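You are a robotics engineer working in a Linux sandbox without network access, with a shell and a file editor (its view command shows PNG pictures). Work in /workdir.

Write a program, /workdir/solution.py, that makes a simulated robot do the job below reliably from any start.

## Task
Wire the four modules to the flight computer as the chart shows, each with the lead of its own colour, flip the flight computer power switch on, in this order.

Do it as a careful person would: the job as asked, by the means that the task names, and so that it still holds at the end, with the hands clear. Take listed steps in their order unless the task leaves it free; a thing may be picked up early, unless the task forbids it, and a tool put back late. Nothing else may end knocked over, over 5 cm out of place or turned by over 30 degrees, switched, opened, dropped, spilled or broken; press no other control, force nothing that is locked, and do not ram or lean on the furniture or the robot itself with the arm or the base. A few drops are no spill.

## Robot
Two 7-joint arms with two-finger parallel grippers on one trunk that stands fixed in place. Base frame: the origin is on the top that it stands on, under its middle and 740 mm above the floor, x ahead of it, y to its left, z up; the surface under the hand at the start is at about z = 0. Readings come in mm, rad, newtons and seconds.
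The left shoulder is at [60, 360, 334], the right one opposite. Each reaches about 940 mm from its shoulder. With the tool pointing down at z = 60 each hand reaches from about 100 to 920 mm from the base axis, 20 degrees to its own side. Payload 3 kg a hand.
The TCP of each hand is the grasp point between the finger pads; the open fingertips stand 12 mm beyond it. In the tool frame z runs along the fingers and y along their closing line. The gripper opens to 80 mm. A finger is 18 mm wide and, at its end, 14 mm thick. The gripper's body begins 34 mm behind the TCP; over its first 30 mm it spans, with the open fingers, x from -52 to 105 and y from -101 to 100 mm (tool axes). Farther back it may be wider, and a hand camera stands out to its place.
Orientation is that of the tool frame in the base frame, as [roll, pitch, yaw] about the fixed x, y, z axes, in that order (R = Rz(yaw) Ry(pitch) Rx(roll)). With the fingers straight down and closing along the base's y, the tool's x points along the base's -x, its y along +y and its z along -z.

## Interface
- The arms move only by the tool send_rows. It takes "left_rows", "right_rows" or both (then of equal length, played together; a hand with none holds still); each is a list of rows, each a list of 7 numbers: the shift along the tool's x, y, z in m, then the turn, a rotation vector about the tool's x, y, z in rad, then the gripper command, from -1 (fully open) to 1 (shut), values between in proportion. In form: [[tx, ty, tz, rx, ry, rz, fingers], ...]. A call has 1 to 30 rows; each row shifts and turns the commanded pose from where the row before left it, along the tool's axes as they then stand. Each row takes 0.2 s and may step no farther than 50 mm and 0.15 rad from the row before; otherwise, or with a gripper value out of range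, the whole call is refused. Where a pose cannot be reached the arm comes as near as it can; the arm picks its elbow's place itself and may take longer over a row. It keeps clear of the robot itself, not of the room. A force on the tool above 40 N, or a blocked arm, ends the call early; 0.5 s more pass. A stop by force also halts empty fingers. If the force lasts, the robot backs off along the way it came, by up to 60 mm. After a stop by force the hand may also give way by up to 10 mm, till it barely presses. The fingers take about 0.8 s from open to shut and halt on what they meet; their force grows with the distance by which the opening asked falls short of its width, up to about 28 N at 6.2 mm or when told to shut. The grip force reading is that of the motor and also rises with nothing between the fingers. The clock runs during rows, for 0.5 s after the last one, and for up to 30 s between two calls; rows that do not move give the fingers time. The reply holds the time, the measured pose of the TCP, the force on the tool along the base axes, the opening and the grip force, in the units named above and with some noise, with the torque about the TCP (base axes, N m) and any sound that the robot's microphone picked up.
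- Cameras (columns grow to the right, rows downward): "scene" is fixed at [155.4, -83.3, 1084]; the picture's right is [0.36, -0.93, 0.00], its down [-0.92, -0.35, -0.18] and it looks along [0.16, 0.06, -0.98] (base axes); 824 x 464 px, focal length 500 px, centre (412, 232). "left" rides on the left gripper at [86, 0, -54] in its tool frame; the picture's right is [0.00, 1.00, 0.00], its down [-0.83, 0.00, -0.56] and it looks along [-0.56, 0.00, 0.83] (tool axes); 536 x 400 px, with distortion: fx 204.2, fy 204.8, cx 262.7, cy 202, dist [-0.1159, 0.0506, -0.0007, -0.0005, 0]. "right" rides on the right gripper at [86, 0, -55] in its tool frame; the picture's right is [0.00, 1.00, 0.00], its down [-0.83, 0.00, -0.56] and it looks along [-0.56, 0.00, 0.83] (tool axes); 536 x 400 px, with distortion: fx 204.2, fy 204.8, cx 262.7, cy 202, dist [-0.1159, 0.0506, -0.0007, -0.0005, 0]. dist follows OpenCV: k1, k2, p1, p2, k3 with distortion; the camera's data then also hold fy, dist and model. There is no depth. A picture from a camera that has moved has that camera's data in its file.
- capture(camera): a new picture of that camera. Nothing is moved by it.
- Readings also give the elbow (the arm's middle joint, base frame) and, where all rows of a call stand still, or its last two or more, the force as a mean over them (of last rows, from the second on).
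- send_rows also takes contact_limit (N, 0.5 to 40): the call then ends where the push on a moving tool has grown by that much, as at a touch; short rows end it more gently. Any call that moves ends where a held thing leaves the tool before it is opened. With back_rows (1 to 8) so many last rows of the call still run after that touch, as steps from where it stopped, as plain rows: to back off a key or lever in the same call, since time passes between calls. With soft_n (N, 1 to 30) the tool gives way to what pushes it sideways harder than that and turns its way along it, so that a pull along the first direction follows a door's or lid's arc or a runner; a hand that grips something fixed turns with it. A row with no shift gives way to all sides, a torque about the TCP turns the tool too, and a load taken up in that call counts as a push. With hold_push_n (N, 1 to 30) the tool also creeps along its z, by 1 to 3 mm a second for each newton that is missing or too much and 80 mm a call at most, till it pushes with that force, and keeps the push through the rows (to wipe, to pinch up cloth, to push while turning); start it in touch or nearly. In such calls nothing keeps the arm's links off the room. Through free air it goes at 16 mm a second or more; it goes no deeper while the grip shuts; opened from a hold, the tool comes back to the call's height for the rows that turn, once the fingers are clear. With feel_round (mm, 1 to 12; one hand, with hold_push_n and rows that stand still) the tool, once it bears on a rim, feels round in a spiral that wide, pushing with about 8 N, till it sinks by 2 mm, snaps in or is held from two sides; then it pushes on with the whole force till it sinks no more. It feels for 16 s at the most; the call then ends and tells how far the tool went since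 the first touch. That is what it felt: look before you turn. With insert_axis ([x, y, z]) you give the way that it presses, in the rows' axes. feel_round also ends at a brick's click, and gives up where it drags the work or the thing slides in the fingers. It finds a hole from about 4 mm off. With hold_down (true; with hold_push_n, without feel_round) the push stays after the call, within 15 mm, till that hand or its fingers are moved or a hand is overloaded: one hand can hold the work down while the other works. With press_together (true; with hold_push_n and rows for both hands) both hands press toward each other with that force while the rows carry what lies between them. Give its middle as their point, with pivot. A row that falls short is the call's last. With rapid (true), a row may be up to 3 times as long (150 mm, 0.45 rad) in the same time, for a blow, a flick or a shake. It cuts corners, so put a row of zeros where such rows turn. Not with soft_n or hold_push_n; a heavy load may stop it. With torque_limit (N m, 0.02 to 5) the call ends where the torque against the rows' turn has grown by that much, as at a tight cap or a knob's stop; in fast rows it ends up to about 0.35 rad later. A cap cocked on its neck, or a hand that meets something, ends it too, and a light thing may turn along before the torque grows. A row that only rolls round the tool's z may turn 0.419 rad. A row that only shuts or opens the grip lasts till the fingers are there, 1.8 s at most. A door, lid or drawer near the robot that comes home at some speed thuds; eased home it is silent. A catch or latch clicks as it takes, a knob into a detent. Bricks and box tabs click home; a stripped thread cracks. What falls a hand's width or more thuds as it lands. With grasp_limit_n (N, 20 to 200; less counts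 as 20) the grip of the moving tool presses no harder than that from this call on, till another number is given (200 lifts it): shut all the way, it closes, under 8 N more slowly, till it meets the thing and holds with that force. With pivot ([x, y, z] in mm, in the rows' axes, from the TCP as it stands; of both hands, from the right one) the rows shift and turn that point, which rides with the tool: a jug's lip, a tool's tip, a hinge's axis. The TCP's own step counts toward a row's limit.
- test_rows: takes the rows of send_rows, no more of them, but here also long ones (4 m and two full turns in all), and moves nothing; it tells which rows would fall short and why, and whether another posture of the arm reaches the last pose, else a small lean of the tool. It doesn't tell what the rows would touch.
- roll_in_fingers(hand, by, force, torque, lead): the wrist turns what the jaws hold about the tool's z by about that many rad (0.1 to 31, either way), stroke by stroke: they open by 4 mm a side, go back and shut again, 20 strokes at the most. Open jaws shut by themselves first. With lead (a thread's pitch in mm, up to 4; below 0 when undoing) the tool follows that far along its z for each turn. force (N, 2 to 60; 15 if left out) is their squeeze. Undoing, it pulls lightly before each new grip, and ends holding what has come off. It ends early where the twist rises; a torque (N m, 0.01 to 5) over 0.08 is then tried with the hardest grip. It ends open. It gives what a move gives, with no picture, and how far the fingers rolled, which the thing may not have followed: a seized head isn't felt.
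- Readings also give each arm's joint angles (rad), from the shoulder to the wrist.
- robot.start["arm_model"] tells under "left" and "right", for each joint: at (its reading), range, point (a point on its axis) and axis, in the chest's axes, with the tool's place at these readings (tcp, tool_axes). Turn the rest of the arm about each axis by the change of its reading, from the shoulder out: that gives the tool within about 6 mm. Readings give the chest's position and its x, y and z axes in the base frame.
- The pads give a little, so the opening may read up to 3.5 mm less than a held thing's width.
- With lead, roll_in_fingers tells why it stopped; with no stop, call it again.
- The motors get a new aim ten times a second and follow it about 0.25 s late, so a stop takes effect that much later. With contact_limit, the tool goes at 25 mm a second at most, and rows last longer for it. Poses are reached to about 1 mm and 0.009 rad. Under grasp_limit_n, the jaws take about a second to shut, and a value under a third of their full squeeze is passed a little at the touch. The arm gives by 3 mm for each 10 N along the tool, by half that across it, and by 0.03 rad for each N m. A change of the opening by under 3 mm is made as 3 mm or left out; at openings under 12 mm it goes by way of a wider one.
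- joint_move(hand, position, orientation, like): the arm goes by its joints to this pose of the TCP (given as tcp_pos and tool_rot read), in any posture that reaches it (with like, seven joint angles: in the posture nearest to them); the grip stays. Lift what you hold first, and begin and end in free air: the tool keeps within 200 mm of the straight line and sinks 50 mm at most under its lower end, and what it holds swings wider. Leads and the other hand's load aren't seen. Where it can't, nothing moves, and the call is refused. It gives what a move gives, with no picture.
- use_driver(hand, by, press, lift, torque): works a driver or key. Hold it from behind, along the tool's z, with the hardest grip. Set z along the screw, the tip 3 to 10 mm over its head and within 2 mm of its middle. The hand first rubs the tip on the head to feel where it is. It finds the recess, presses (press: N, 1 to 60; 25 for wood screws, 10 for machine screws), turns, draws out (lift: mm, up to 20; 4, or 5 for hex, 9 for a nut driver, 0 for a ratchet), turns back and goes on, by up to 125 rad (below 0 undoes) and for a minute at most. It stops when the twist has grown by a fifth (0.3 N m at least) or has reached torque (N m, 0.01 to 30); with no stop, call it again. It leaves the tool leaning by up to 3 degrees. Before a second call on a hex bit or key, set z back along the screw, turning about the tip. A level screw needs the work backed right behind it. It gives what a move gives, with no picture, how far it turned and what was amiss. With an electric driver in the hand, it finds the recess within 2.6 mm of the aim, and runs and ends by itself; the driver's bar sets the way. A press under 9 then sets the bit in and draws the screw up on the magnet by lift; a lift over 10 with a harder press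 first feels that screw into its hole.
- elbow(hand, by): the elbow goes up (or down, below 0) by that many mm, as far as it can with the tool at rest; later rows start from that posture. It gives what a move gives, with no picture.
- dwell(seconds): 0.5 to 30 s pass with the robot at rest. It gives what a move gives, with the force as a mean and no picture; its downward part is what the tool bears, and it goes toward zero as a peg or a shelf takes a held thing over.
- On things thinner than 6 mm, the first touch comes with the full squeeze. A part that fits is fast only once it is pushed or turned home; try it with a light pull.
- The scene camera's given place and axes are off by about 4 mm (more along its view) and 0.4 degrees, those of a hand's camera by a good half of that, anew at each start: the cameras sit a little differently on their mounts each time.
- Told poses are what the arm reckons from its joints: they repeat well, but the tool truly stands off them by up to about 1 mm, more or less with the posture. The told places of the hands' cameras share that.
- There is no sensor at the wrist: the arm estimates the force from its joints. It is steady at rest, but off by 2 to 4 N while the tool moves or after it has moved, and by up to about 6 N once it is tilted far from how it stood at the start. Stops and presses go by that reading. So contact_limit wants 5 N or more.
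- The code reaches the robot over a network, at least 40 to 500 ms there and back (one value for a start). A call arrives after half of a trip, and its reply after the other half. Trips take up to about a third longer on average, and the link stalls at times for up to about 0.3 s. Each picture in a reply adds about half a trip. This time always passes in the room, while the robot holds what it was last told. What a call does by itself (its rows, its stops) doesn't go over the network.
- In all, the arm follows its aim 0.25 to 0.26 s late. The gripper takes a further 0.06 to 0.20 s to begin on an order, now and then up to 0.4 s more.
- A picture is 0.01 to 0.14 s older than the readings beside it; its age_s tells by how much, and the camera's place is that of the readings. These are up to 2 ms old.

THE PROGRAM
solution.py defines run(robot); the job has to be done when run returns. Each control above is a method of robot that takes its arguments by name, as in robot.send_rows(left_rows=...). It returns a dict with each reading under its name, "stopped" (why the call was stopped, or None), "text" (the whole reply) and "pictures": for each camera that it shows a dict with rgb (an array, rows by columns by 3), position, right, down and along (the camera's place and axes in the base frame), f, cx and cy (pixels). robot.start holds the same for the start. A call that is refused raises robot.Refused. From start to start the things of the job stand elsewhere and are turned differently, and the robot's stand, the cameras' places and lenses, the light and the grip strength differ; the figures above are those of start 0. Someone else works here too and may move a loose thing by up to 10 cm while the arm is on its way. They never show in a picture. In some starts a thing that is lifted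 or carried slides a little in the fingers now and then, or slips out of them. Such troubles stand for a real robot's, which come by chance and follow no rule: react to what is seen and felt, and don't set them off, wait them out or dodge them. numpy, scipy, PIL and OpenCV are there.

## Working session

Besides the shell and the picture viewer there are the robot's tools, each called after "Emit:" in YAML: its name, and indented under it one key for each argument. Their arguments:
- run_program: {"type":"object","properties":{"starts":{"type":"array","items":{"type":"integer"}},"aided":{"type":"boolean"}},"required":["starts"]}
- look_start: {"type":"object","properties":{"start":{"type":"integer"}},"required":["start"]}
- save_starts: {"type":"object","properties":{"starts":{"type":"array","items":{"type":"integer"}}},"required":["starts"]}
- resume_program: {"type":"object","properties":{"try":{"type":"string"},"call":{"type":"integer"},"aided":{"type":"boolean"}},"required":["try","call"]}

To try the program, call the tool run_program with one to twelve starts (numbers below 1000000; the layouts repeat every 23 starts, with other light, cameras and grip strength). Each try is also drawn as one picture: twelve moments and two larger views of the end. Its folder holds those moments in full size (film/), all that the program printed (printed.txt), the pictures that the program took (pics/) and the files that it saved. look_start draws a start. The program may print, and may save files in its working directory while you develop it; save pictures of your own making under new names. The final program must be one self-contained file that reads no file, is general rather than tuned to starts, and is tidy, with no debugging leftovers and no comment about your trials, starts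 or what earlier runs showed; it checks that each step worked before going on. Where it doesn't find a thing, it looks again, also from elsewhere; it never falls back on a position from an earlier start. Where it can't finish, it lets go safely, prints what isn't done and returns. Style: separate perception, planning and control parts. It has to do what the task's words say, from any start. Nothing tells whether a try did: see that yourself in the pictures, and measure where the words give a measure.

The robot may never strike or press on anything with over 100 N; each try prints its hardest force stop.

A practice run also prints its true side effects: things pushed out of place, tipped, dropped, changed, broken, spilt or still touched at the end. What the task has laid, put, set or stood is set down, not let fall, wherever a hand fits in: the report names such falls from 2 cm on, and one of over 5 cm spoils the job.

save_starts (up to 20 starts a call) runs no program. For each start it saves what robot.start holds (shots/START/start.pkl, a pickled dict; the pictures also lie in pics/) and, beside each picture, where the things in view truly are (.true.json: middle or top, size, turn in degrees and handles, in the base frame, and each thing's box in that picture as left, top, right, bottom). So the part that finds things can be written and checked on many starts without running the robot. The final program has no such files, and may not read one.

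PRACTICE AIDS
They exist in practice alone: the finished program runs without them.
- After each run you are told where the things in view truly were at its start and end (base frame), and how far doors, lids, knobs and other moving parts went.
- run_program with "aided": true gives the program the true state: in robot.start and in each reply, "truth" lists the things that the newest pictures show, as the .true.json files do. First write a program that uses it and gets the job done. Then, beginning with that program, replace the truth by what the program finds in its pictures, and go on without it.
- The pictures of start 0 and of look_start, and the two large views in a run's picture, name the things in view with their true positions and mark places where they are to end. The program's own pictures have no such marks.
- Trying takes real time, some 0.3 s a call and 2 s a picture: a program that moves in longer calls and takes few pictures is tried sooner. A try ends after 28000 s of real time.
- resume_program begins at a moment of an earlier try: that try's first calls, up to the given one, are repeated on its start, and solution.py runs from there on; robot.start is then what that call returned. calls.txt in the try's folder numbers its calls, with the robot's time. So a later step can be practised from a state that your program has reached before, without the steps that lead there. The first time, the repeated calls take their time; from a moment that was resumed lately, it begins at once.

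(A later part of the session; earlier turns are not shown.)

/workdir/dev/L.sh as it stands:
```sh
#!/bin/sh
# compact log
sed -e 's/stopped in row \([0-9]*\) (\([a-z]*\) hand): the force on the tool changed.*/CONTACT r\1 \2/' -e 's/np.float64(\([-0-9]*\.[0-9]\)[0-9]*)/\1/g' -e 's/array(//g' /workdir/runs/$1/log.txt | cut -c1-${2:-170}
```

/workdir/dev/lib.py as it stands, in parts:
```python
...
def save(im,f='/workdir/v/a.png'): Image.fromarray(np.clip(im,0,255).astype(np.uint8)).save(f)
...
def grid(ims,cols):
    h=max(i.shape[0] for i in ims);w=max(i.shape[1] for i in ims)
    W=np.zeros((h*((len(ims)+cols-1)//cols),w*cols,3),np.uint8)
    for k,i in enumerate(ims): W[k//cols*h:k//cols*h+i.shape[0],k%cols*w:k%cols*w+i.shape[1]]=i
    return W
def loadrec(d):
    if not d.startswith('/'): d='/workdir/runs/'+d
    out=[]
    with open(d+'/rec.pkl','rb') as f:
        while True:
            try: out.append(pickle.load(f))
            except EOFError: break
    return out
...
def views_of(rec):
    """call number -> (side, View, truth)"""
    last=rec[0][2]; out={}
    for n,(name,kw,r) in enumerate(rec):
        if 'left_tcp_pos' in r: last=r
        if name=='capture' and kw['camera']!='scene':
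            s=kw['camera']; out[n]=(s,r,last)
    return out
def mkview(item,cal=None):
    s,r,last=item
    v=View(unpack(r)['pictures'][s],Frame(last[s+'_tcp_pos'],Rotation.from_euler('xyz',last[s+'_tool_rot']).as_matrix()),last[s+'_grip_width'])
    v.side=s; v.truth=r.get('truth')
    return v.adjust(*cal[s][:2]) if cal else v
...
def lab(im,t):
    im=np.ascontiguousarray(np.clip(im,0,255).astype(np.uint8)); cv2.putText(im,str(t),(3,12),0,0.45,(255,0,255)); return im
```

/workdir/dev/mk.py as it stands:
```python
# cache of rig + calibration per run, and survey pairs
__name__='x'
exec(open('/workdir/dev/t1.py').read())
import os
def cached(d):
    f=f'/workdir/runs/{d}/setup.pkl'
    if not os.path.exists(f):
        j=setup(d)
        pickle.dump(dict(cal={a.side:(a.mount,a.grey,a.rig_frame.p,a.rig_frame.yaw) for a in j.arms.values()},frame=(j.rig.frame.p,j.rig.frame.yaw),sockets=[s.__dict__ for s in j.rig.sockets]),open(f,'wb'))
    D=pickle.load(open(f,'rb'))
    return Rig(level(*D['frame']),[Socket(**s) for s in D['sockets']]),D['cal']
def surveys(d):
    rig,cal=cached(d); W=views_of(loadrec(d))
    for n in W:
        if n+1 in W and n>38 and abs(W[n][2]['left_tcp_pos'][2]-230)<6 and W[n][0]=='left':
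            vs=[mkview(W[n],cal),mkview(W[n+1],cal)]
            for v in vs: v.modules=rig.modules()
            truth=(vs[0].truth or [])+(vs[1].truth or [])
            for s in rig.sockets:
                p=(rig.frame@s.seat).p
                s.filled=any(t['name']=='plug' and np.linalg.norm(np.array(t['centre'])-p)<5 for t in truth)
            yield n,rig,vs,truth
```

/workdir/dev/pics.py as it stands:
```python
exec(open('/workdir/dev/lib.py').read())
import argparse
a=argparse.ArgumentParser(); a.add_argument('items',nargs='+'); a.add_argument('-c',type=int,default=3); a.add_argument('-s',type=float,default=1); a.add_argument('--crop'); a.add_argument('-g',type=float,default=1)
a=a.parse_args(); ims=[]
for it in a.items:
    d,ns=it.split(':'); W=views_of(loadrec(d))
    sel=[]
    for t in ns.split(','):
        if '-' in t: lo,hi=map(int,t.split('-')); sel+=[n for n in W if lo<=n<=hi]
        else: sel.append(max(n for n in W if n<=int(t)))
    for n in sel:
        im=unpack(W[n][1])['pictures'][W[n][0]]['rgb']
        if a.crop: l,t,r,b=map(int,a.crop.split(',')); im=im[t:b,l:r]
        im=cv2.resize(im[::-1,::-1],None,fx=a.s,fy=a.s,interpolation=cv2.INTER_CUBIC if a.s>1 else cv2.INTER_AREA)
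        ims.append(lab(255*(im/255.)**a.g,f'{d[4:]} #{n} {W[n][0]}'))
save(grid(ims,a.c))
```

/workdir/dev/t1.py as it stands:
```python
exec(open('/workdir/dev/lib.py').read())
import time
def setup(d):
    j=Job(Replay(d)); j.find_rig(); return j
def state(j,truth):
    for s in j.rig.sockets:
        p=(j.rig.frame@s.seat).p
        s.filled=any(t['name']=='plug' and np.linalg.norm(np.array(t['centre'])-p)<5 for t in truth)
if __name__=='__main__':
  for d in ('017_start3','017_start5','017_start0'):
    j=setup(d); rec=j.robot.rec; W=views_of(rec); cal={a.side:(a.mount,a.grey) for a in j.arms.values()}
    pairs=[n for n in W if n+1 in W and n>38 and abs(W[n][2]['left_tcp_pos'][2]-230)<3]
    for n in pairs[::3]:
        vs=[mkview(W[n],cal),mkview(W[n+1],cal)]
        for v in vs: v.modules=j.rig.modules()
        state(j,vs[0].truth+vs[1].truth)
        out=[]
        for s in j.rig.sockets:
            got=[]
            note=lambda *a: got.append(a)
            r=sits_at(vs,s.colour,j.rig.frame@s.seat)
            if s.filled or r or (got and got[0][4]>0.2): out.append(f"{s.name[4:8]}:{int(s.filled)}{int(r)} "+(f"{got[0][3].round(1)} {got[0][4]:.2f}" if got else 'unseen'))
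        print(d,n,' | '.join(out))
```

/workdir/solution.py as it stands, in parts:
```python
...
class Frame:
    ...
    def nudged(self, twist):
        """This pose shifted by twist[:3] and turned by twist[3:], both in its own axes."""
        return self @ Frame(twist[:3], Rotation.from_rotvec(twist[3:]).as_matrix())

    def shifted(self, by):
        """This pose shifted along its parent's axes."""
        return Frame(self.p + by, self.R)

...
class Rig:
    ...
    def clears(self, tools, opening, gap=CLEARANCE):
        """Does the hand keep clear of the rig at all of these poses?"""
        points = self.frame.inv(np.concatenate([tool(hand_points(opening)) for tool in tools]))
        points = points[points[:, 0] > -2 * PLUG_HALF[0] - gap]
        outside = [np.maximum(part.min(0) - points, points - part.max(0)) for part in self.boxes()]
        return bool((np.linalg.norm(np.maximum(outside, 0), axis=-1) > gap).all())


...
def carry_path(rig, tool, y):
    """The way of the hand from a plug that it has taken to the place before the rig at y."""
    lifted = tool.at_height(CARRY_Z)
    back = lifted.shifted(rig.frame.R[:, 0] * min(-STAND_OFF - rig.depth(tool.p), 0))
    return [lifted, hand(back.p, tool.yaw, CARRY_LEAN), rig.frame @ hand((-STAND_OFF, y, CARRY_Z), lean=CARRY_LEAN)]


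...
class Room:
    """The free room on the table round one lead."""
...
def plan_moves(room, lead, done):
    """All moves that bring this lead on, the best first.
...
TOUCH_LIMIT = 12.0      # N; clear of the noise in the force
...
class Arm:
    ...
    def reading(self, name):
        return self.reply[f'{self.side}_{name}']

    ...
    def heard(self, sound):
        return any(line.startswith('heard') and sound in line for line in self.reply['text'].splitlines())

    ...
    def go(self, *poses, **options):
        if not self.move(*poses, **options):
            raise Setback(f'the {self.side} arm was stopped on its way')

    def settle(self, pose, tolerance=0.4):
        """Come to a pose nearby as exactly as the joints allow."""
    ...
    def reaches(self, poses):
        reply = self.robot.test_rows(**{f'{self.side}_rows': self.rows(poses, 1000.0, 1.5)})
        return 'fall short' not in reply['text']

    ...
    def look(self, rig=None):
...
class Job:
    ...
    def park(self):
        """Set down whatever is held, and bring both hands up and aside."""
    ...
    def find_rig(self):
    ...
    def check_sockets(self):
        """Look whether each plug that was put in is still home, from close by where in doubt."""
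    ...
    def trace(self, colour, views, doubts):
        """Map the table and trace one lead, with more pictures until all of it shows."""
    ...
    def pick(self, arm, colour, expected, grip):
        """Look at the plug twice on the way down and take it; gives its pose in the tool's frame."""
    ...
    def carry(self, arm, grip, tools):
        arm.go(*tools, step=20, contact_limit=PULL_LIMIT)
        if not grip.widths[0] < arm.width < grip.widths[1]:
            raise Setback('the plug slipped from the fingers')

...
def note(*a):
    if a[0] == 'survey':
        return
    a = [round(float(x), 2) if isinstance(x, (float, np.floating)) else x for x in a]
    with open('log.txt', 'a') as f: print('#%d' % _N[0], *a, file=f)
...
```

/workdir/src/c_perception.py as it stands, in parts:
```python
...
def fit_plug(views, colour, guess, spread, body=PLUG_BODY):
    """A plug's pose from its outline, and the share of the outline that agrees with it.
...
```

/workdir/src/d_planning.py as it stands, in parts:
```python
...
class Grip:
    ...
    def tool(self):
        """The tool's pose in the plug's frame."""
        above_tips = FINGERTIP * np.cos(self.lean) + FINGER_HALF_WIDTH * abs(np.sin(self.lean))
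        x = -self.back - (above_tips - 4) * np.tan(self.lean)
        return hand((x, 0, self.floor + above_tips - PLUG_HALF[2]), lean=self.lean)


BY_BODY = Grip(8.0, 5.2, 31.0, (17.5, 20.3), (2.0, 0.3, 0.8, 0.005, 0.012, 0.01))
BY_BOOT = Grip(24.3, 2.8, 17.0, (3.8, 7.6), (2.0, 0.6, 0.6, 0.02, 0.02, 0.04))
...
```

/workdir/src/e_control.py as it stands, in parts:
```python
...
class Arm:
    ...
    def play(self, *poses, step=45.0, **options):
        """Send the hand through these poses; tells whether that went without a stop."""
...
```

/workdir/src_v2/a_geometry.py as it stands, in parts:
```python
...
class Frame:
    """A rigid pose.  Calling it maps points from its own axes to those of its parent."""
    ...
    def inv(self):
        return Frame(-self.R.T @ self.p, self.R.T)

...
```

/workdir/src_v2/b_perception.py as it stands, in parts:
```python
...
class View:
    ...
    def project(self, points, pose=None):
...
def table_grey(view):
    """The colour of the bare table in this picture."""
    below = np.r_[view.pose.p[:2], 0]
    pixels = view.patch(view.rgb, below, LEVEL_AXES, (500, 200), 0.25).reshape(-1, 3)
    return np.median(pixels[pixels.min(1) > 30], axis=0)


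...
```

```bash
cd /workdir && dev/L.sh 019_start12 200 | awk '{n=substr($1,2)+0} n>=440 && n<=492' | cut -c1-150 | grep -v "sits [gbr]"; echo; dev/L.sh 019_start6 200 | awk '{n=substr($1,2)+0} n>=155 && n<=177' | cut -c1-150 | grep -v "sits [gbr]"; python3 dev/pics.py 019_start12:449,451,477,486 019_start6:162,164 -c 3 -s 1
```

```text
#446 sits yellow [440. 190.  23.] [-1.26 -0.62  0.03] 0.5
#449 sits yellow [440. 190.  23.] [-0.92 -0.42  0.09] 0.37
#451 sits yellow [440. 190.  23.] [-1.47 -0.31  0.07] 0.44
#453 sits yellow [440.  80.  23.] [ 1.27  2.11 -0.15] 0.64
#453 lead yellow 460 [None, ([442.0, 190.0], -95, 0.96, False)] [[416.0, 80.0], [442.0, 212.0]]
#454 MOVE yellow left 200 [393. 190.] 8 drag [353. 189.]
#461 pinch 11.4 12.4
#463   . send_rows 865.0 heard: pop
#472 sits yellow [440.  80.  23.] [ 2.01  1.57 -0.07] 0.63
#472 lead yellow 430 [None, ([399.0, 192.0], -8, 0.68, False)] [[416.0, 80.0], [375.0, 196.0]]
#474 MOVE yellow right 18 [399. 192.] -8 the yellow module 8.0 0.28
#478 pick [399.03 193.21   8.5 ] [ 0.3   1.38 -9.65] 0.91 False
#486 held [ 2.61 -0.    0.18] [ 0.    0.42 -0.  ] 1.0 18.9
#491   . send_rows 909.8 CONTACT r12 right
#491 push the yellow module False [-0.5 -0.4  1.6]

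#160 sits yellow [441. 189.  24.] [-0.55 -0.27  0.03] 0.48
#163 sits yellow [441. 189.  24.] [-1.09  0.26  0.1 ] 0.5
#165 sits yellow [441. 189.  24.] [-1.46 -0.21  0.07] 0.5
#167 sits yellow [441.  80.  24.] [ 1.44  0.87 -0.01] 0.63
#167 lead yellow 470 [None, ([444.0, 189.0], -97, 0.92, False)] [[417.0, 80.0], [447.0, 213.0]]
#167 SETBACK the yellow lead is out of reach
#170 sits yellow [441.  80.  24.] [1.93 0.69 0.01] 0.63
#170 lead yellow 490 [None, None] [[417.0, 80.0], [449.0, 226.0]]
#171 SETBACK the yellow lead is out of reach
#174 sits yellow [441.  80.  24.] [1.98 0.24 0.06] 0.62
#177 lead yellow 435 [None, ([443.0, 186.0], -16, 0.7, False)] [[417.0, 80.0], [420.0, 192.0]]
```

View /workdir/v/a.png

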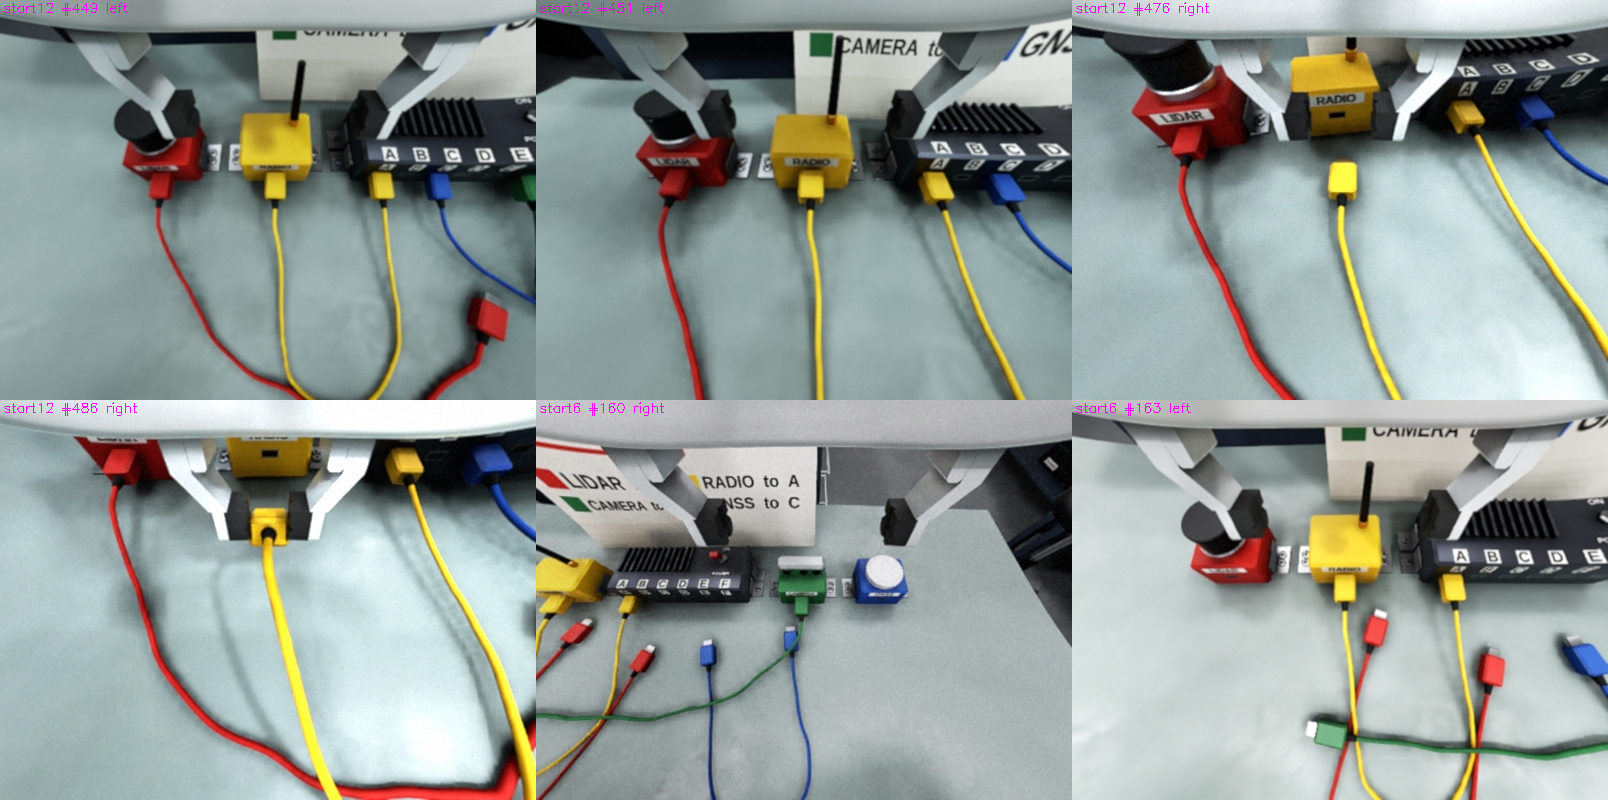

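```bash
cd /workdir && cat > dev/u7.py <<'E'
exec(open('/workdir/dev/lib.py').read())
import os
for d in sorted(glob.glob('/workdir/runs/%s_start*'%sys.argv[1])):
    rec=loadrec(d); y0=None
    for n,(name,kw,r) in enumerate(rec):
        for t in r.get('truth') or []:
            if 'power switch' in t['name']: y0=t['pivot'][1]+70
    out=[]
    for n,(name,kw,r) in enumerate(rec):
        if name=='send_rows' and (kw.get('contact_limit',0)>=22 or kw.get('feel_round')):
            s='left' if 'left_rows' in kw else 'right'; p=np.array(r[s+'_tcp_pos'])
            pl=[t for t in r.get('truth') or [] if t['name']=='plug']
            t=min(pl,key=lambda t:np.linalg.norm(np.array(t['centre'])-p)) if pl else None
            ok='snap' in r['text']; st=[l for l in r['text'].split('\n') if 'stopped' in l]
            import re
            row=re.search(r'row (\d+)',st[0]).group(1) if st else '-'
            if not ok or kw.get('feel_round'): out.append(f"#{n}{s[0]}{'F' if kw.get('feel_round') else ''} r{row} ok={int(ok)} y={p[1]-y0:.0f} "+(f"{np.array(t['centre'])-(0,y0,0)} {t['yaw']} {t['tilt']}" if t else ''))
            else: out.append(f"r{row}")
    print(os.path.basename(d),' | '.join(out))
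E
python3 dev/u7.py 019
```

```text
019_start10 r- | r- | r12 | #155l r9 ok=0 y=81 [432.  80.  25.] -90.0 87 | #164lF r10 ok=1 y=80 [440.  80.  25.] -90.0 87 | r12 | r- | #384r r11 ok=0 y=-49 [433. -48.  23.] -89.0 93 | #393rF r10 ok=1 y=-48 [440. -48.  24.] -90.0 90
019_start11 r12 | r12 | r12 | r12 | r12 | r12
019_start12 r12 | r11 | r12 | r- | r- | r12 | #307l r9 ok=0 y=309 [437. 310.  22.] -91.0 94 | #313lF r10 ok=0 y=308 [436. 309.  22.] -89.0 96 | #345r r10 ok=0 y=311 [432. 311.  23.] -90.0 93 | #354rF r10 ok=1 y=310 [440. 310.  24.] -90.0 91 | #380r r12 ok=0 y=-47 [438. -47.  23.] -91.0 94 | #389rF r10 ok=0 y=-50 [435. -49.  15.] -88.0 113 | #491r r12 ok=0 y=190 [436. 190.  26.] -90.0 85 | #498rF r10 ok=0 y=191 [437. 191.  26.] -91.0 83 | #525r r11 ok=0 y=192 [431. 191.  26.] -90.0 85 | #533rF r10 ok=0 y=190 [436. 190.  27.] -89.0 83 | #562r r12 ok=0 y=190 [437. 190.  25.] -91.0 86 | #571rF r10 ok=0 y=190 [438. 190.  26.] -90.0 84
019_start13 r12 | r- | r- | r12 | #230r r9 ok=0 y=-311 [ 433. -311.   20.] -89.0 99 | #239rF r10 ok=1 y=-310 [ 440. -310.   23.] -90.0 93 | r- | r- | r-
019_start14 r- | r- | r- | r12
019_start3 r12 | r- | r12 | r- | #241r r11 ok=0 y=-310 [ 437. -310.   22.] -90.0 95 | #250rF r10 ok=1 y=-310 [ 440. -310.   23.] -90.0 92 | r- | r- | r-
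019_start4 r12 | r12 | r- | r- | r12 | r- | r-
019_start5 r12 | r12 | r- | r- | r- | r- | r12 | r-
019_start6 r12 | r12 | r- | r- | r- | r- | r- | r12 | r-
019_start7 r- | r12 | r- | r- | r- | r- | r12 | r12
019_start8 #63l r10 ok=0 y=190 [438. 190.  23.] -90.0 93 | #71lF r10 ok=1 y=190 [440. 190.  24.] -90.0 91 | r11 | r- | r- | r12 | r- | r- | r-
019_start9 r- | #84r r- ok=0 y=-79 [436. -80.  26.] -90.0 84 | #90rF r10 ok=0 y=-79 [436. -80.  27.] -91.0 81 | r- | r12 | r12 | #209l r10 ok=0 y=16 [433.  16.  19.] -90.0 103 | #218lF r10 ok=0 y=16 [433.  17.  21.] -91.0 97 | r- | r- | r- | r-
```

```bash
cd /workdir && cat > dev/u8.py <<'E'
exec(open('/workdir/dev/lib.py').read())
import os,collections
rows=[]
for d in sorted(sum([glob.glob('/workdir/runs/%s_start*'%a) for a in sys.argv[1:]],[])):
    rec=loadrec(d); y0=None
    for n,(name,kw,r) in enumerate(rec):
        for t in r.get('truth') or []:
            if 'power switch' in t['name']: y0=t['pivot'][1]+70
    for n,(name,kw,r) in enumerate(rec):
        if name=='send_rows' and kw.get('contact_limit',0)>=22:
            s='left' if 'left_rows' in kw else 'right'; r0=rec[n-1][2]; p=np.array(r0[s+'_tcp_pos'])
            pl=[t for t in r0.get('truth') or [] if t['name']=='plug']
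            if not pl: continue
            t=min(pl,key=lambda t:np.linalg.norm(np.array(t['centre'])-p)); c=np.array(t['centre'])-(0,y0,0)
            ys=np.array([310,190,80,16,-48,-80,-190,-310]); k=np.abs(ys-c[1]).argmin()
            lean=lambda r:-Rotation.from_matrix(Rotation.from_euler('xyz',r[s+'_tool_rot']).as_matrix()@np.diag([-1.,1,-1])).as_euler('ZYX')[1]
            dp=np.array(r[s+'_tcp_pos'])-p
            rows.append((os.path.basename(d),n,s[0],ys[k],int('snap' in r['text']),c[0]-425,c[1]-ys[k],c[2]-24,t['yaw']+90,t['tilt']-90,dp[1],dp[2],np.degrees(lean(r)-lean(r0)),r0[s+'_gripper_force']))
A=np.array([r[3:] for r in rows],float)
for ok in (1,0):
    B=A[A[:,1]==ok]; print('ok',ok,len(B),'x y z yaw tilt dy dz dlean grip mean',B[:,2:].mean(0),'sd',B[:,2:].std(0))
for r in rows:
    if not r[4]: print(*r[:4],np.array(r[5:]))
for y in sorted(set(A[:,0])):
    B=A[A[:,0]==y]; print(y,len(B),'fail',(B[:,1]==0).sum(),B[:,2:7].mean(0))
print(collections.Counter((int(a[4]),int(a[1])) for a in A)); print(collections.Counter((int(a[6]),int(a[1])) for a in A))
E
python3 dev/u8.py 018 019
```

```text
ok 1 136 x y z yaw tilt dy dz dlean grip mean [-0.61 -0.01 -0.16 13.15  0.52 -0.   -0.05 -0.39 32.96] sd [ 1.06  0.65  0.75 46.87  1.32  0.55  0.66  0.32  6.83]
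ok 0 17 x y z yaw tilt dy dz dlean grip mean [-0.41 -0.12  0.12 21.12 -1.41  0.16 -0.13 -0.33 33.69] sd [ 2.22  0.96  2.19 58.02  9.96  0.6   1.1   0.34  6.6 ]
018_start0 83 r -190 [-1.    2.    1.    1.    2.   -0.3   0.   -0.11 28.6 ]
018_start3 320 r -310 [ 0.   -1.    0.    0.    0.   -0.7  -0.3  -0.34 30.4 ]
018_start4 143 r -190 [ -2.    -1.     4.   180.   -13.     0.7    0.4    0.29  28.6 ]
018_start4 214 r -190 [  0.    -1.     6.   180.   -31.     1.    -0.6    0.11  27.9 ]
019_start10 155 l 80 [ 0.   0.   0.   0.  -5.   0.3  1.1 -0.4 26.4]
019_start10 384 r -48 [-1.   -1.   -1.   -1.   -2.    0.1  -1.3  -0.69 26.4 ]
019_start12 307 l 310 [ 3.   1.  -2.   0.   5.  -0.8 -0.1 -0.8 41. ]
019_start12 345 r 310 [ 0.    1.   -1.    0.    3.   -0.2   0.4  -0.29 40.6 ]
019_start12 380 r -48 [ 1.   -1.   -2.   -1.    0.    1.3  -0.7  -0.86 41.3 ]
019_start12 491 r 190 [-3.    1.    0.    0.   -4.   -0.4   1.8  -0.52 40.6 ]
019_start12 525 r 190 [-3.    1.    0.    0.   -5.    0.1   1.5  -0.23 41.  ]
019_start12 562 r 190 [-3.    0.    0.    0.   -5.   -0.3   0.9  -0.17 40.7 ]
019_start13 230 r -310 [ 3.    0.   -2.    0.   12.   -0.3  -1.   -0.74 22.5 ]
019_start3 241 r -310 [ 1.   -1.   -1.    0.    6.    0.8  -0.8  -0.29 30.4 ]
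019_start8 63 l 190 [ 0.   -1.   -1.    0.    4.    0.4  -0.4   0.29 28.  ]
019_start9 84 r -80 [-5.    0.    3.    0.   -6.    0.1  -0.2  -0.34 39.4 ]
019_start9 209 l 16 [ 3.   -1.   -2.    0.   15.    0.9  -2.9  -0.57 39.  ]
-310.0 18 fail 3 [-0.33 -0.17 -0.17 -0.06  1.17]
-190.0 21 fail 3 [-0.71  0.19  0.38 34.33 -1.48]
-80.0 20 fail 1 [-1.    0.05  0.05  0.15  0.8 ]
-48.0 15 fail 2 [-1.   -0.2  -0.6  11.13 -0.33]
16.0 20 fail 1 [-0.65  0.   -0.05  0.1   1.3 ]
80.0 20 fail 1 [-0.35  0.05 -0.25  0.05 -0.05]
190.0 24 fail 4 [-0.25 -0.12 -0.42 52.33  0.  ]
310.0 15 fail 2 [-0.53 -0.07 -0.07 -0.07  1.4 ]
Counter({(0, 1): 71, (-1, 1): 36, (1, 1): 24, (-2, 1): 5, (0, 0): 5, (-1, 0): 4, (-2, 0): 4, (1, 0): 1, (4, 0): 1, (6, 0): 1, (3, 0): 1})
Counter({(0, 1): 71, (1, 1): 24, (2, 1): 13, (-1, 1): 11, (3, 1): 8, (-2, 1): 4, (5, 1): 3, (-5, 0): 3, (0, 0): 2, (2, 0): 1, (-13, 0): 1, (-31, 0): 1, (-3, 1): 1, (-2, 0): 1, (4, 1): 1, (5, 0): 1, (3, 0): 1, (-4, 0): 1, (12, 0): 1, (6, 0): 1, (4, 0): 1, (-6, 0): 1, (15, 0): 1})
```

```bash
cd /workdir && cat dev/t9.py; cat > dev/u9.py <<'E'
exec(open('/workdir/dev/lib.py').read())
ims=[]
for it in sys.argv[1:]:
    d,ns=it.split(':'); rec=loadrec(d); W=views_of(rec)
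    for n in map(int,ns.split(',')):
        k=max(m for m in W if m<=n); v=mkview(W[k])
        t=min([t for t in v.truth if t['name']=='plug'],key=lambda t:np.linalg.norm(np.array(t['centre'])-v.tool.p))
        c=v.rgb[::-1,::-1] if 0 else v.rgb
        u=v.project(v.tool.p).astype(int)
        im=cv2.resize(c[u[1]-35:u[1]+55,u[0]-40:u[0]+40],None,fx=4,fy=4,interpolation=cv2.INTER_CUBIC)
        ims.append(lab(im,f"{d[9:]}#{k} tilt {t['tilt']}"))
save(grid(ims,5))
E
python3 dev/u9.py 019_start13:230,265,200 019_start9:209,84,185 019_start12:307,491,140,245
```

```text
exec(open('/workdir/dev/lib.py').read())
def load():
    C=[]
    for d,n,D,col,g,q in pickle.load(open('/workdir/dev/held.pkl','rb')):
        v=View.__new__(View); v.rgb=D['rgb'].astype(np.float32); v.told=Frame(*D['pose']); v.tool=Frame(*D['tool'])
        for k in('focal','centre','distortion','opening','modules','truth'): setattr(v,k,D[k])
        if not np.isfinite(D['grey']).all(): continue
        v.adjust(np.zeros(6),D['grey']); C.append((d,n,v,col,Grip(**g),q))
    return C
def evaluate(C,verbose=False):
    R=[]
    for d,n,v,col,grip,q in C:
        guess=v.tool@grip.tool.inv
        pose,qq=fit_plug([v],col,guess,grip.play)
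        T=min((t for t in v.truth if t['name']=='plug'),key=lambda t:np.linalg.norm(t['centre']-guess.p))
        tilt=np.degrees(np.arccos(abs(pose.R[2,0]))); t0=np.degrees(np.arccos(abs(guess.R[2,0])))
        R.append(np.r_[pose.p-T['centre'],tilt-T['tilt'],guess.p-T['centre'],t0-T['tilt'],qq,grip.back>10])
        if verbose: print(d,n,col,grip.lean,R[-1])
    R=np.array(R)
    for b in(0,1):
        r=R[R[:,-1]==b]; print(len(r),'mean',r[:,:8].mean(0),'sd',r[:,:8].std(0),'q',np.percentile(r[:,8],[0,5,25,50]))
if __name__=='__main__': evaluate(load(),len(sys.argv)>1)
```

View /workdir/v/a.png

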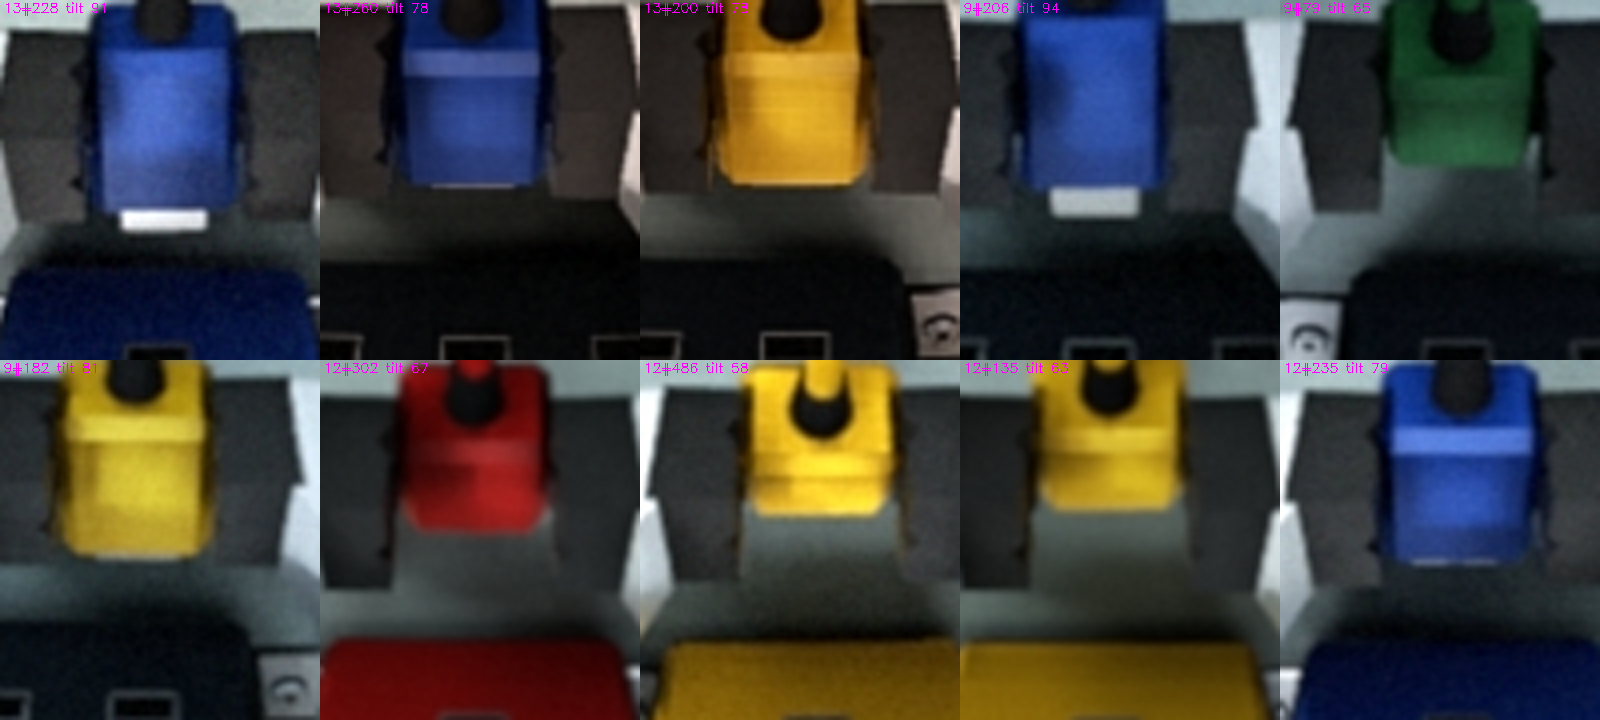

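```bash
cd /workdir && cat > dev/h0.py <<'E'
exec(open('/workdir/dev/mk.py').read())
import re
C=[]
for D in sorted(glob.glob('/workdir/runs/019_start*')+glob.glob('/workdir/runs/018_start*')):
    d=os.path.basename(D); rec=loadrec(d); W=views_of(rec)
    cal={}
    for l in open(D+'/log.txt'):
        w=l.split()
        if len(w)<2: continue
        if w[1]=='calibrated':
            v=[float(x) for x in re.findall(r'-?\d+\.?\d*',' '.join(w[3:]))]
            first=min(n for n in W if W[n][0]==w[2])
            cal[w[2]]=(np.r_[v[:3],np.radians(v[3:6])],table_grey(mkview(W[first])))
        if w[1]=='MOVE' and 'drag' not in l: col,back,lean=w[2],float(w[-2]),float(w[-1])
        if w[1]=='pick': pk=[float(x) for x in re.findall(r'-?\d+\.?\d*',' '.join(w[2:]))]; npk=int(w[0][1:])
        if w[1]=='held':
            n=int(w[0][1:]); s=W[n][0]
            # pose of the tool just before the fingers shut
            k=next(k for k in range(npk,n) if rec[k][0]=='send_rows' and rec[k][1][s+'_rows'][-1][6]>0.99)
            r=rec[k-1][2]; tool=Frame(r[s+'_tcp_pos'],Rotation.from_euler('xyz',r[s+'_tool_rot']).as_matrix())
            p=tool.inv((pk[0],pk[1],7))*(1,0,1)
            rr=dict(W[n][1]); C.append((d,n,(s,rr,{k:v for k,v in W[n][2].items() if k.startswith(s)}),cal[s],col,back,lean,p))
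pickle.dump(C,open('/workdir/dev/held.pkl','wb')); print(len(C))
E
python3 dev/h0.py
cat > dev/t9.py <<'E'
exec(open('/workdir/dev/lib.py').read())
def load():
    C=[]
    for d,n,item,cal,col,back,lean,p in pickle.load(open('/workdir/dev/held.pkl','rb')):
        v=mkview(item,{item[0]:cal}); g=replace(BY_BODY,lean=lean) if back<10 else BY_BOOT
        guess=v.tool@Frame(p,g.tool.inv.R)
        T=min((t for t in v.truth if t['name']=='plug'),key=lambda t:np.linalg.norm(t['centre']-guess.p))
        if T['yaw']>0 or abs(T['tilt']-np.degrees(np.arccos(abs(guess.R[2,0]))))>25: continue
        C.append((d,n,v,col,g,guess,T))
    return C
def err(pose,T):
    t=np.degrees(np.arccos(-pose.R[2,0])); dt=t-T['tilt']; dp=pose.p-T['centre']
    return np.r_[dp[0],dp[1],dp@pose.R[:,2],dt,dp@pose.R[:,2]+np.radians(dt)*20]
def evaluate(C,fit,verbose=False):
    R=[]
    for d,n,v,col,grip,guess,T in C:
        pose,qq=fit(v,col,grip,guess)
        R.append(np.r_[err(pose,T),err(guess,T),qq,grip.back>10])
        if verbose and (abs(R[-1][8])>2.6 or abs(R[-1][3])>2.6): print(d,n,col,grip.lean,R[-1][:11].round(1))
    R=np.array(R)
    for name,sel in (('still',(R[:,-1]==0)&(abs(R[:,8])<2.6)),('slid',(R[:,-1]==0)&(abs(R[:,8])>=2.6)),('boot',R[:,-1]==1)):
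        r=R[sel]; print(' ',name,len(r),'x y z tilt nose: mean',r[:,:5].mean(0),'rms',np.sqrt((r[:,:5]**2).mean(0)),'guess rms',np.sqrt((r[:,5:10]**2).mean(0)),'q',np.percentile(r[:,10],[0,25]))
    return R
if __name__=='__main__':
    C=load()
    for pitch in (0.012,0.05,0.15):
        print(pitch)
        evaluate(C,lambda v,col,g,guess:fit_plug([v],col,guess,g.play[:4]+(pitch,g.play[5])),pitch==0.15)
E
python3 dev/t9.py
```

```text
177
0.012
  still 114 x y z tilt nose: mean [ 1.19  0.   -0.09 -0.17 -0.15] rms [1.88 0.51 0.62 0.6  0.66] guess rms [1.43 0.51 0.67 0.59 0.71] q [0. 1.]
  slid 32 x y z tilt nose: mean [ 0.82 -0.07  0.22 -2.12 -0.52] rms [2.03 0.41 1.22 6.01 1.21] guess rms [1.12 0.4  1.17 6.21 1.44] q [0.67 0.85]
  boot 16 x y z tilt nose: mean [ 1.92  0.01  0.18 -0.21  0.11] rms [2.33 0.68 0.44 1.19 0.51] guess rms [0.91 0.65 0.51 1.23 0.71] q [0.71 0.84]
0.05
  still 114 x y z tilt nose: mean [ 1.13  0.    0.02 -0.98 -0.32] rms [1.85 0.51 0.57 1.77 0.83] guess rms [1.43 0.51 0.67 0.59 0.71] q [0. 1.]
  slid 32 x y z tilt nose: mean [ 0.94 -0.07  0.24 -2.13 -0.5 ] rms [2.03 0.41 0.96 5.02 1.13] guess rms [1.12 0.4  1.17 6.21 1.44] q [0.86 0.92]
  boot 16 x y z tilt nose: mean [1.65 0.01 0.08 0.93 0.4 ] rms [2.04 0.68 0.41 1.45 0.62] guess rms [0.91 0.65 0.51 1.23 0.71] q [0.77 0.9 ]
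0.15
018_start0 81 green 0.0 [ 0.3 -1.2  0.6 -6.1 -1.5  0.9 -1.2  0.8  0.4  0.9  0.8]
018_start0 86 green 0.0 [ 0.1 -1.   0.4 -5.9 -1.7  0.5 -1.   0.5  0.6  0.7  0.9]
018_start0 113 yellow 0.14 [ 2.6 -0.5  0.8  2.8  1.7  1.5 -0.5  0.5  0.6  0.7  1. ]
018_start0 365 red 0.0 [ 0.7 -0.7 -0.4  4.3  1.   0.1 -0.6 -0.5 -0.3 -0.6  1. ]
018_start1 75 green 0.14 [ 0.2 -0.  -0.4 -3.4 -1.6  1.   0.  -0.1  0.3 -0.   1. ]
018_start1 262 blue 0.14 [-1.8  1.   0.5 -3.9 -0.8  0.7  1.   1.4  0.2  1.5  1. ]
018_start1 312 blue 0.0 [-0.5 -0.7  0.4 -2.8 -0.5 -0.  -0.7  0.6 -0.4  0.5  1. ]
018_start1 339 red 0.0 [-1.  -0.5 -0.2  2.8  0.8 -1.5 -0.5 -0.4 -0.5 -0.5  1. ]
018_start2 62 green 0.14 [ 1.8  0.2  0.7 -3.4 -0.4  0.9  0.2  0.4 -0.5  0.2  1. ]
018_start2 143 green 0.0 [ 1.9 -0.4  1.2 -4.  -0.2  0.9 -0.4  1.  -0.2  0.9  1. ]
018_start2 305 blue 0.0 [ 0.7  0.2  0.7 -4.6 -0.9  0.3  0.2  0.6  0.2  0.7  1. ]
018_start2 412 red 0.0 [ 1.7  1.   0.5  3.8  1.8  1.6  1.   0.5 -0.2  0.4  1. ]
018_start3 197 yellow 0.14 [-0.6 -0.1  0.1 -0.2  0.1 -1.8 -0.1 -0.4 -5.4 -2.2  1. ]
018_start4 465 red 0.0 [ 1.   1.6  0.2  7.2  2.7 -0.1  1.4  0.  -0.4 -0.1  1. ]
018_start5 276 blue 0.0 [-0.2 -0.9  0.5 -7.3 -2.  -0.1 -0.9  0.7 -1.2  0.2  0.8]
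018_start6 169 green 0.14 [ 0.8  0.6  0.4 -2.8 -0.6  1.3  0.6  0.5  0.3  0.6  1. ]
018_start6 307 blue 0.0 [ 2.9  0.3  0.  -3.2 -1.1  1.8  0.3 -0.4  0.5 -0.2  0.9]
018_start6 484 red 0.0 [ 2.5  0.3 -0.7  8.2  2.2  1.4  0.3 -0.6  0.5 -0.5  0.9]
018_start7 99 green 0.0 [ 3.8 -0.2 -0.8  1.9 -0.2  1.7 -0.2 -1.5  4.7  0.2  1. ]
019_start10 79 green 0.0 [ 0.1 -0.5 -0.4 -4.9 -2.2  0.7 -0.5 -0.3  0.5 -0.1  0.8]
019_start10 132 yellow 0.28 [-1.6  0.6  0.4 -3.  -0.7 -1.8  0.5  0.4 -4.7 -1.3  0.9]
019_start10 152 yellow 0.0 [ 0.6  0.1 -0.4  0.6 -0.2 -1.3 -0.1 -0.8  5.4  1.1  1. ]
019_start10 158 yellow 0.0 [ 0.9  0.2 -0.5  1.3 -0.1 -1.4  0.2 -1.   3.6  0.2  1. ]
019_start10 183 blue 0.0 [-0.4  0.2 -0.3 -4.9 -2.1 -1.1  0.2 -0.5 -4.4 -2.   1. ]
019_start10 270 red 0.28 [-0.1  0.1 -0.4 -2.8 -1.4 -0.6  0.1 -0.6 -0.3 -0.7  1. ]
019_start10 382 red 0.0 [ 0.2  0.1 -0.8  4.3  0.7 -0.5  0.3 -0.9  1.6 -0.3  1. ]
019_start10 387 red 0.0 [ 0.5 -0.5 -0.7  4.4  0.8 -0.8 -0.5 -0.9 -2.5 -1.8  1. ]
019_start11 134 green 0.0 [ 1.7 -0.  -0.  -4.7 -1.7  1.6 -0.  -0.1  0.6  0.1  1. ]
019_start11 247 blue 0.0 [ 1.6  0.8  0.3 -4.7 -1.4  1.9  0.8  0.3  0.2  0.3  1. ]
019_start12 60 green 0.0 [ 0.7 -0.4  0.5 -8.8 -2.6  1.6 -0.4  0.7 -0.4  0.5  1. ]
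019_start12 107 green 0.14 [ 1.1 -0.5  0.5 -2.3 -0.2 -0.6 -0.5  0.1 -4.1 -1.4  0.9]
019_start12 161 yellow 0.0 [ 1.5 -0.2 -3.3  4.6 -1.7 -0.9 -0.3 -3.7 -1.3 -4.2  1. ]
019_start12 235 blue 0.0 [ 0.7  0.4 -0.7 -5.8 -2.7  1.1  0.4 -0.6 -0.4 -0.7  1. ]
019_start12 302 red 0.28 [-1.7 -0.9 -0.2 -3.3 -1.4 -1.8 -0.9 -0.3 -4.5 -1.9  1. ]
019_start12 310 red 0.28 [-1.2 -0.3 -0.1 -3.2 -1.2 -1.6 -0.3 -0.3 -4.6 -1.9  1. ]
019_start12 340 red 0.28 [ 1.6 -0.4  0.4 -2.  -0.3  0.7 -0.4  0.1 -3.6 -1.2  1. ]
019_start12 348 red 0.28 [ 1.9  0.2  0.5 -2.  -0.1  0.9  0.2  0.2 -3.4 -1.   1. ]
019_start12 375 red 0.0 [ 0.1 -0.2 -0.3  7.   2.2 -0.6 -0.3 -0.4  0.8 -0.2  0.9]
019_start12 383 red 0.0 [ 0.8 -0.3 -0.4  7.1  2.1 -0.7 -0.6 -0.6 -3.5 -1.8  0.8]
019_start12 486 yellow 0.28 [ 2.1 -0.2 -1.2  1.4 -0.8  0.1 -0.2 -2.1  4.4 -0.6  1. ]
019_start12 494 yellow 0.28 [ 2.6  0.2 -0.5  1.5  0.   0.6  0.2 -1.4  4.3  0.1  1. ]
019_start12 520 yellow 0.28 [ 1.7  0.6 -0.5  1.8  0.2 -0.5  0.6 -1.4  5.7  0.6  1. ]
019_start12 528 yellow 0.28 [ 2.4  0.1  0.5  1.3  1.  -0.2  0.1 -0.6  4.8  1.1  1. ]
019_start12 558 yellow 0.28 [ 2.4  0.3 -0.6  1.7 -0.   1.2  0.3 -1.2  5.   0.6  1. ]
019_start12 565 yellow 0.28 [ 2.1 -0.3 -0.3  1.9  0.4 -0.  -0.3 -1.2  4.   0.2  1. ]
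019_start13 83 green 0.14 [ 1.2 -0.1  1.5 -2.9  0.5  2.3 -0.   1.9 -2.2  1.1  1. ]
019_start13 107 green 0.14 [ 2.  -0.6  1.2 -2.3  0.4  1.2 -0.6  1.  -3.1 -0.1  0.9]
019_start13 228 blue 0.0 [ -1.2  -0.6   1.8 -10.4  -1.8  -1.2  -0.6   1.7 -12.2  -2.6   1. ]
019_start13 233 blue 0.0 [ -1.7  -0.1   2.3 -10.7  -1.4  -1.5  -0.1   2.4 -10.1  -1.2   0.9]
019_start14 58 green 0.0 [ 0.7 -0.6 -0.3 -3.6 -1.5 -0.3 -0.6 -0.5  0.3 -0.4  0.9]
019_start3 53 green 0.0 [-0.2 -0.3  0.2 -5.  -1.6  0.5 -0.3  0.3 -4.5 -1.3  0.9]
019_start3 174 yellow 0.28 [ 1.3  0.2  0.5 -0.5  0.3 -0.7  0.2 -0.2 -3.3 -1.4  1. ]
019_start3 207 yellow 0.14 [ 2.6  0.2 -0.2  3.   0.8  0.5  0.2 -0.7 -0.5 -0.9  1. ]
019_start3 239 blue 0.0 [ 0.4 -0.6  0.  -3.6 -1.3  0.  -0.6 -0.1 -6.2 -2.2  1. ]
019_start3 244 blue 0.0 [-0.6 -0.5  0.3 -4.8 -1.4 -0.7 -0.5  0.3 -5.2 -1.5  0.9]
019_start4 369 red 0.0 [ 1.7  0.7 -0.4  3.9  0.9  1.1  0.6 -0.4  0.3 -0.3  1. ]
019_start5 58 green 0.0 [ 0.6 -0.6 -0.3 -5.3 -2.1  0.4 -0.6 -0.3  0.4 -0.2  1. ]
019_start5 83 green 0.14 [-0.4 -0.7  0.6 -4.1 -0.8  0.5 -0.7  0.9  0.3  1.1  1. ]
019_start5 308 red 0.0 [-0.5 -0.5  0.4  3.5  1.6 -0.8 -0.7  0.3 -0.5  0.1  1. ]
019_start6 341 blue 0.0 [ 2.6  0.8 -1.  -2.6 -1.9  1.6  0.8 -1.3 -0.6 -1.5  1. ]
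019_start6 420 red 0.0 [ 1.8  0.1  0.3  4.   1.8  0.7  0.3  0.3 -0.5  0.1  1. ]
019_start7 355 blue 0.0 [ 1.2  0.1 -0.2 -2.9 -1.2  0.9  0.1 -0.3  0.3 -0.1  1. ]
019_start7 376 red 0.28 [ 0.6  0.6  0.3 -1.5 -0.2 -0.9  0.6 -0.3 -2.6 -1.2  1. ]
019_start8 58 yellow 0.28 [ 2.2  0.2  0.7  1.1  1.1  0.1  0.3  0.1 -4.3 -1.4  1. ]
019_start8 66 yellow 0.28 [ 1.3 -0.2  0.4  0.7  0.7 -0.6 -0.2 -0.3 -4.3 -1.8  1. ]
019_start8 92 yellow 0.0 [ 1.6 -0.4  0.5  0.6  0.7  1.3 -0.4  0.5 -3.3 -0.7  1. ]
019_start8 195 green 0.14 [-0.1 -0.6 -0.6 -5.6 -2.6  0.4 -0.6 -0.4  0.5 -0.3  1. ]
019_start8 265 blue 0.0 [ 0.6  0.3  0.7 -2.9 -0.4  0.2  0.3  0.6  0.2  0.7  1. ]
019_start8 377 red 0.0 [ 0.2 -0.9 -0.1  2.8  0.9 -0.4 -1.  -0.1  0.6  0.1  1. ]
019_start9 79 green 0.14 [ 4.4  0.4 -0.5  1.1 -0.1  1.4  0.4 -1.6  5.5  0.3  1. ]
019_start9 87 green 0.14 [ 4.6  0.6 -0.9  1.2 -0.5  1.5  0.6 -2.1  5.8 -0.1  0.9]
019_start9 206 blue 0.0 [ -0.7  -0.3   1.8 -13.9  -3.    1.5  -0.3   2.3 -15.7  -3.2   0.8]
019_start9 212 blue 0.0 [ -1.   -0.    1.7 -11.7  -2.3   1.   -0.    2.2 -12.5  -2.2   0.8]
019_start9 482 red 0.0 [ 2.2  0.2 -0.5 11.   3.3  0.6  0.2 -0.5  0.4 -0.4  0.8]
019_start9 537 red 0.28 [ 1.   0.   0.5 -2.7 -0.4  0.7  0.   0.4 -0.3  0.2  1. ]
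  still 114 x y z tilt nose: mean [ 1.07  0.    0.09 -1.36 -0.39] rms [1.82 0.51 0.6  2.56 0.94] guess rms [1.43 0.51 0.67 0.59 0.71] q [0. 1.]
  slid 32 x y z tilt nose: mean [ 0.96 -0.07  0.23 -2.1  -0.5 ] rms [1.96 0.4  0.86 4.73 1.1 ] guess rms [1.12 0.4  1.17 6.21 1.44] q [0.85 0.93]
  boot 16 x y z tilt nose: mean [ 0.85 -0.02 -0.14  4.59  1.46] rms [1.27 0.64 0.46 5.42 1.7 ] guess rms [0.91 0.65 0.51 1.23 0.71] q [0.79 0.98]
```

```bash
cd /workdir && cp -r src src_v3 && cat build.sh && cat > dev/exp_push.py <<'E'

def _test(robot):
    job = Job(robot); job.find_rig(); rig = job.rig
    views = job.check_sockets()
    best = None
    for colour in ('blue', 'red', 'green', 'yellow'):
        try: table, lead = job.trace(colour, views, 0)
        except Setback: continue
        job.park()
        ms = [m for m in plan_moves(Room(table, rig, colour), lead, [])[:4] if isinstance(m, Carry) and m.socket and job.arms[m.sign].reaches(m.tools)]
        if ms: best = ms[0]; break
    move = best; arm = job.arms[move.sign]; socket, grip = move.socket, move.grip
    note('MOVE', colour, arm.side, socket.name, grip.back, grip.lean)
    held = job.pick(arm, colour, move.start, grip)
    arm.look(rig); note('REF', held.p)
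    job.carry(arm, grip, carry_path(rig, arm.pose, socket.y))
    stand_off, ahead, up = arm.pose, arm.rig_frame.R[:, 0], np.array([0, 0, 1.0])
    side = arm.rig_frame.R[:, 1]
    pivot = Frame((-8, 0, 2.5))
    def truth():
        t = min((t for t in arm.reply['truth'] if t['name'] == 'plug'), key=lambda t: np.linalg.norm(np.array(t['centre']) - arm.pose.p))
        return t
    def tell(what, home):
        t = truth(); note(what, arm.heard('snap'), (arm.pose.p - home.p).round(1), np.array(t['centre']), t['tilt'], np.round(arm.reading('ft_force')))
    for d, dy in ((0, 0), (4, 0), (-4, 0), (6, 1), (-6, -1), (8, 0), (-8, 0), (5, -1), (-5, 1), (11, 0), (-11, 0), (0, 2.2), (0, -2.2)):
        arm.look(rig)
        t = truth(); true_tilt = np.radians(t['tilt'] - 90)
        now = arm.pose @ held
        off = np.arcsin(now.R[2, 0]) - true_tilt
        held = held @ pivot.nudged((0, 0, 0, 0, off, 0)) @ pivot.inv
        fake = held @ pivot.nudged((0, 0, 0, 0, np.radians(d), 0)) @ pivot.inv
        home = (arm.rig_frame @ socket.seat @ fake.inv).shifted(dy * side)
        if not rig.clears([home], 20, 2):
            note('skip', d); continue
        before = home.shifted(-15 * ahead)
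        arm.go(before.shifted((0, 0, 6) - 12 * ahead), before, step=15, contact_limit=TOUCH_LIMIT)
        arm.settle(before, 0.3)
        tell(f'TRIAL {d} {dy}', home)
        arm.play(home.shifted(8 * ahead), step=2, contact_limit=22); tell(' push', home)
        ok = arm.heard('snap')
        axis = lambda: (arm.pose.R.T @ ahead).tolist()
        if not ok and (arm.pose.p - home.p) @ ahead < -8.2:
            arm.play(*[arm.pose] * 10, hold_push_n=22, feel_round=4, insert_axis=axis()); tell(' feel', home)
            ok = arm.heard('snap')
        for dz in (-2.5, 2.5, -4.5, 4.5):
            if ok: break
            goal = home.shifted((arm.pose.p - home.p) @ ahead * ahead + dz * up)
            arm.play(goal, goal, goal, step=1, hold_push_n=20, insert_axis=axis()); tell(f' rock {dz}', home)
            ok = arm.heard('snap')
        arm.play(arm.pose.shifted(-25 * ahead), step=4)
        arm.play(before.shifted(-12 * ahead), step=5)
        if arm.width < 15: note('LOST'); break
        arm.go(stand_off)
        t = truth(); held = arm.pose.inv @ Frame(np.array(t['centre']), (arm.pose @ held).R) if np.linalg.norm((arm.pose @ held).p - t['centre']) > 3 else held
_run = _test
E
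./build.sh && cat dev/exp_push.py >> solution.py && python3 -c "import solution"
```

```text
#!/bin/sh
cd /workdir; cat src/[a-x]_*.py > solution.py; python3 -c "import solution"
```

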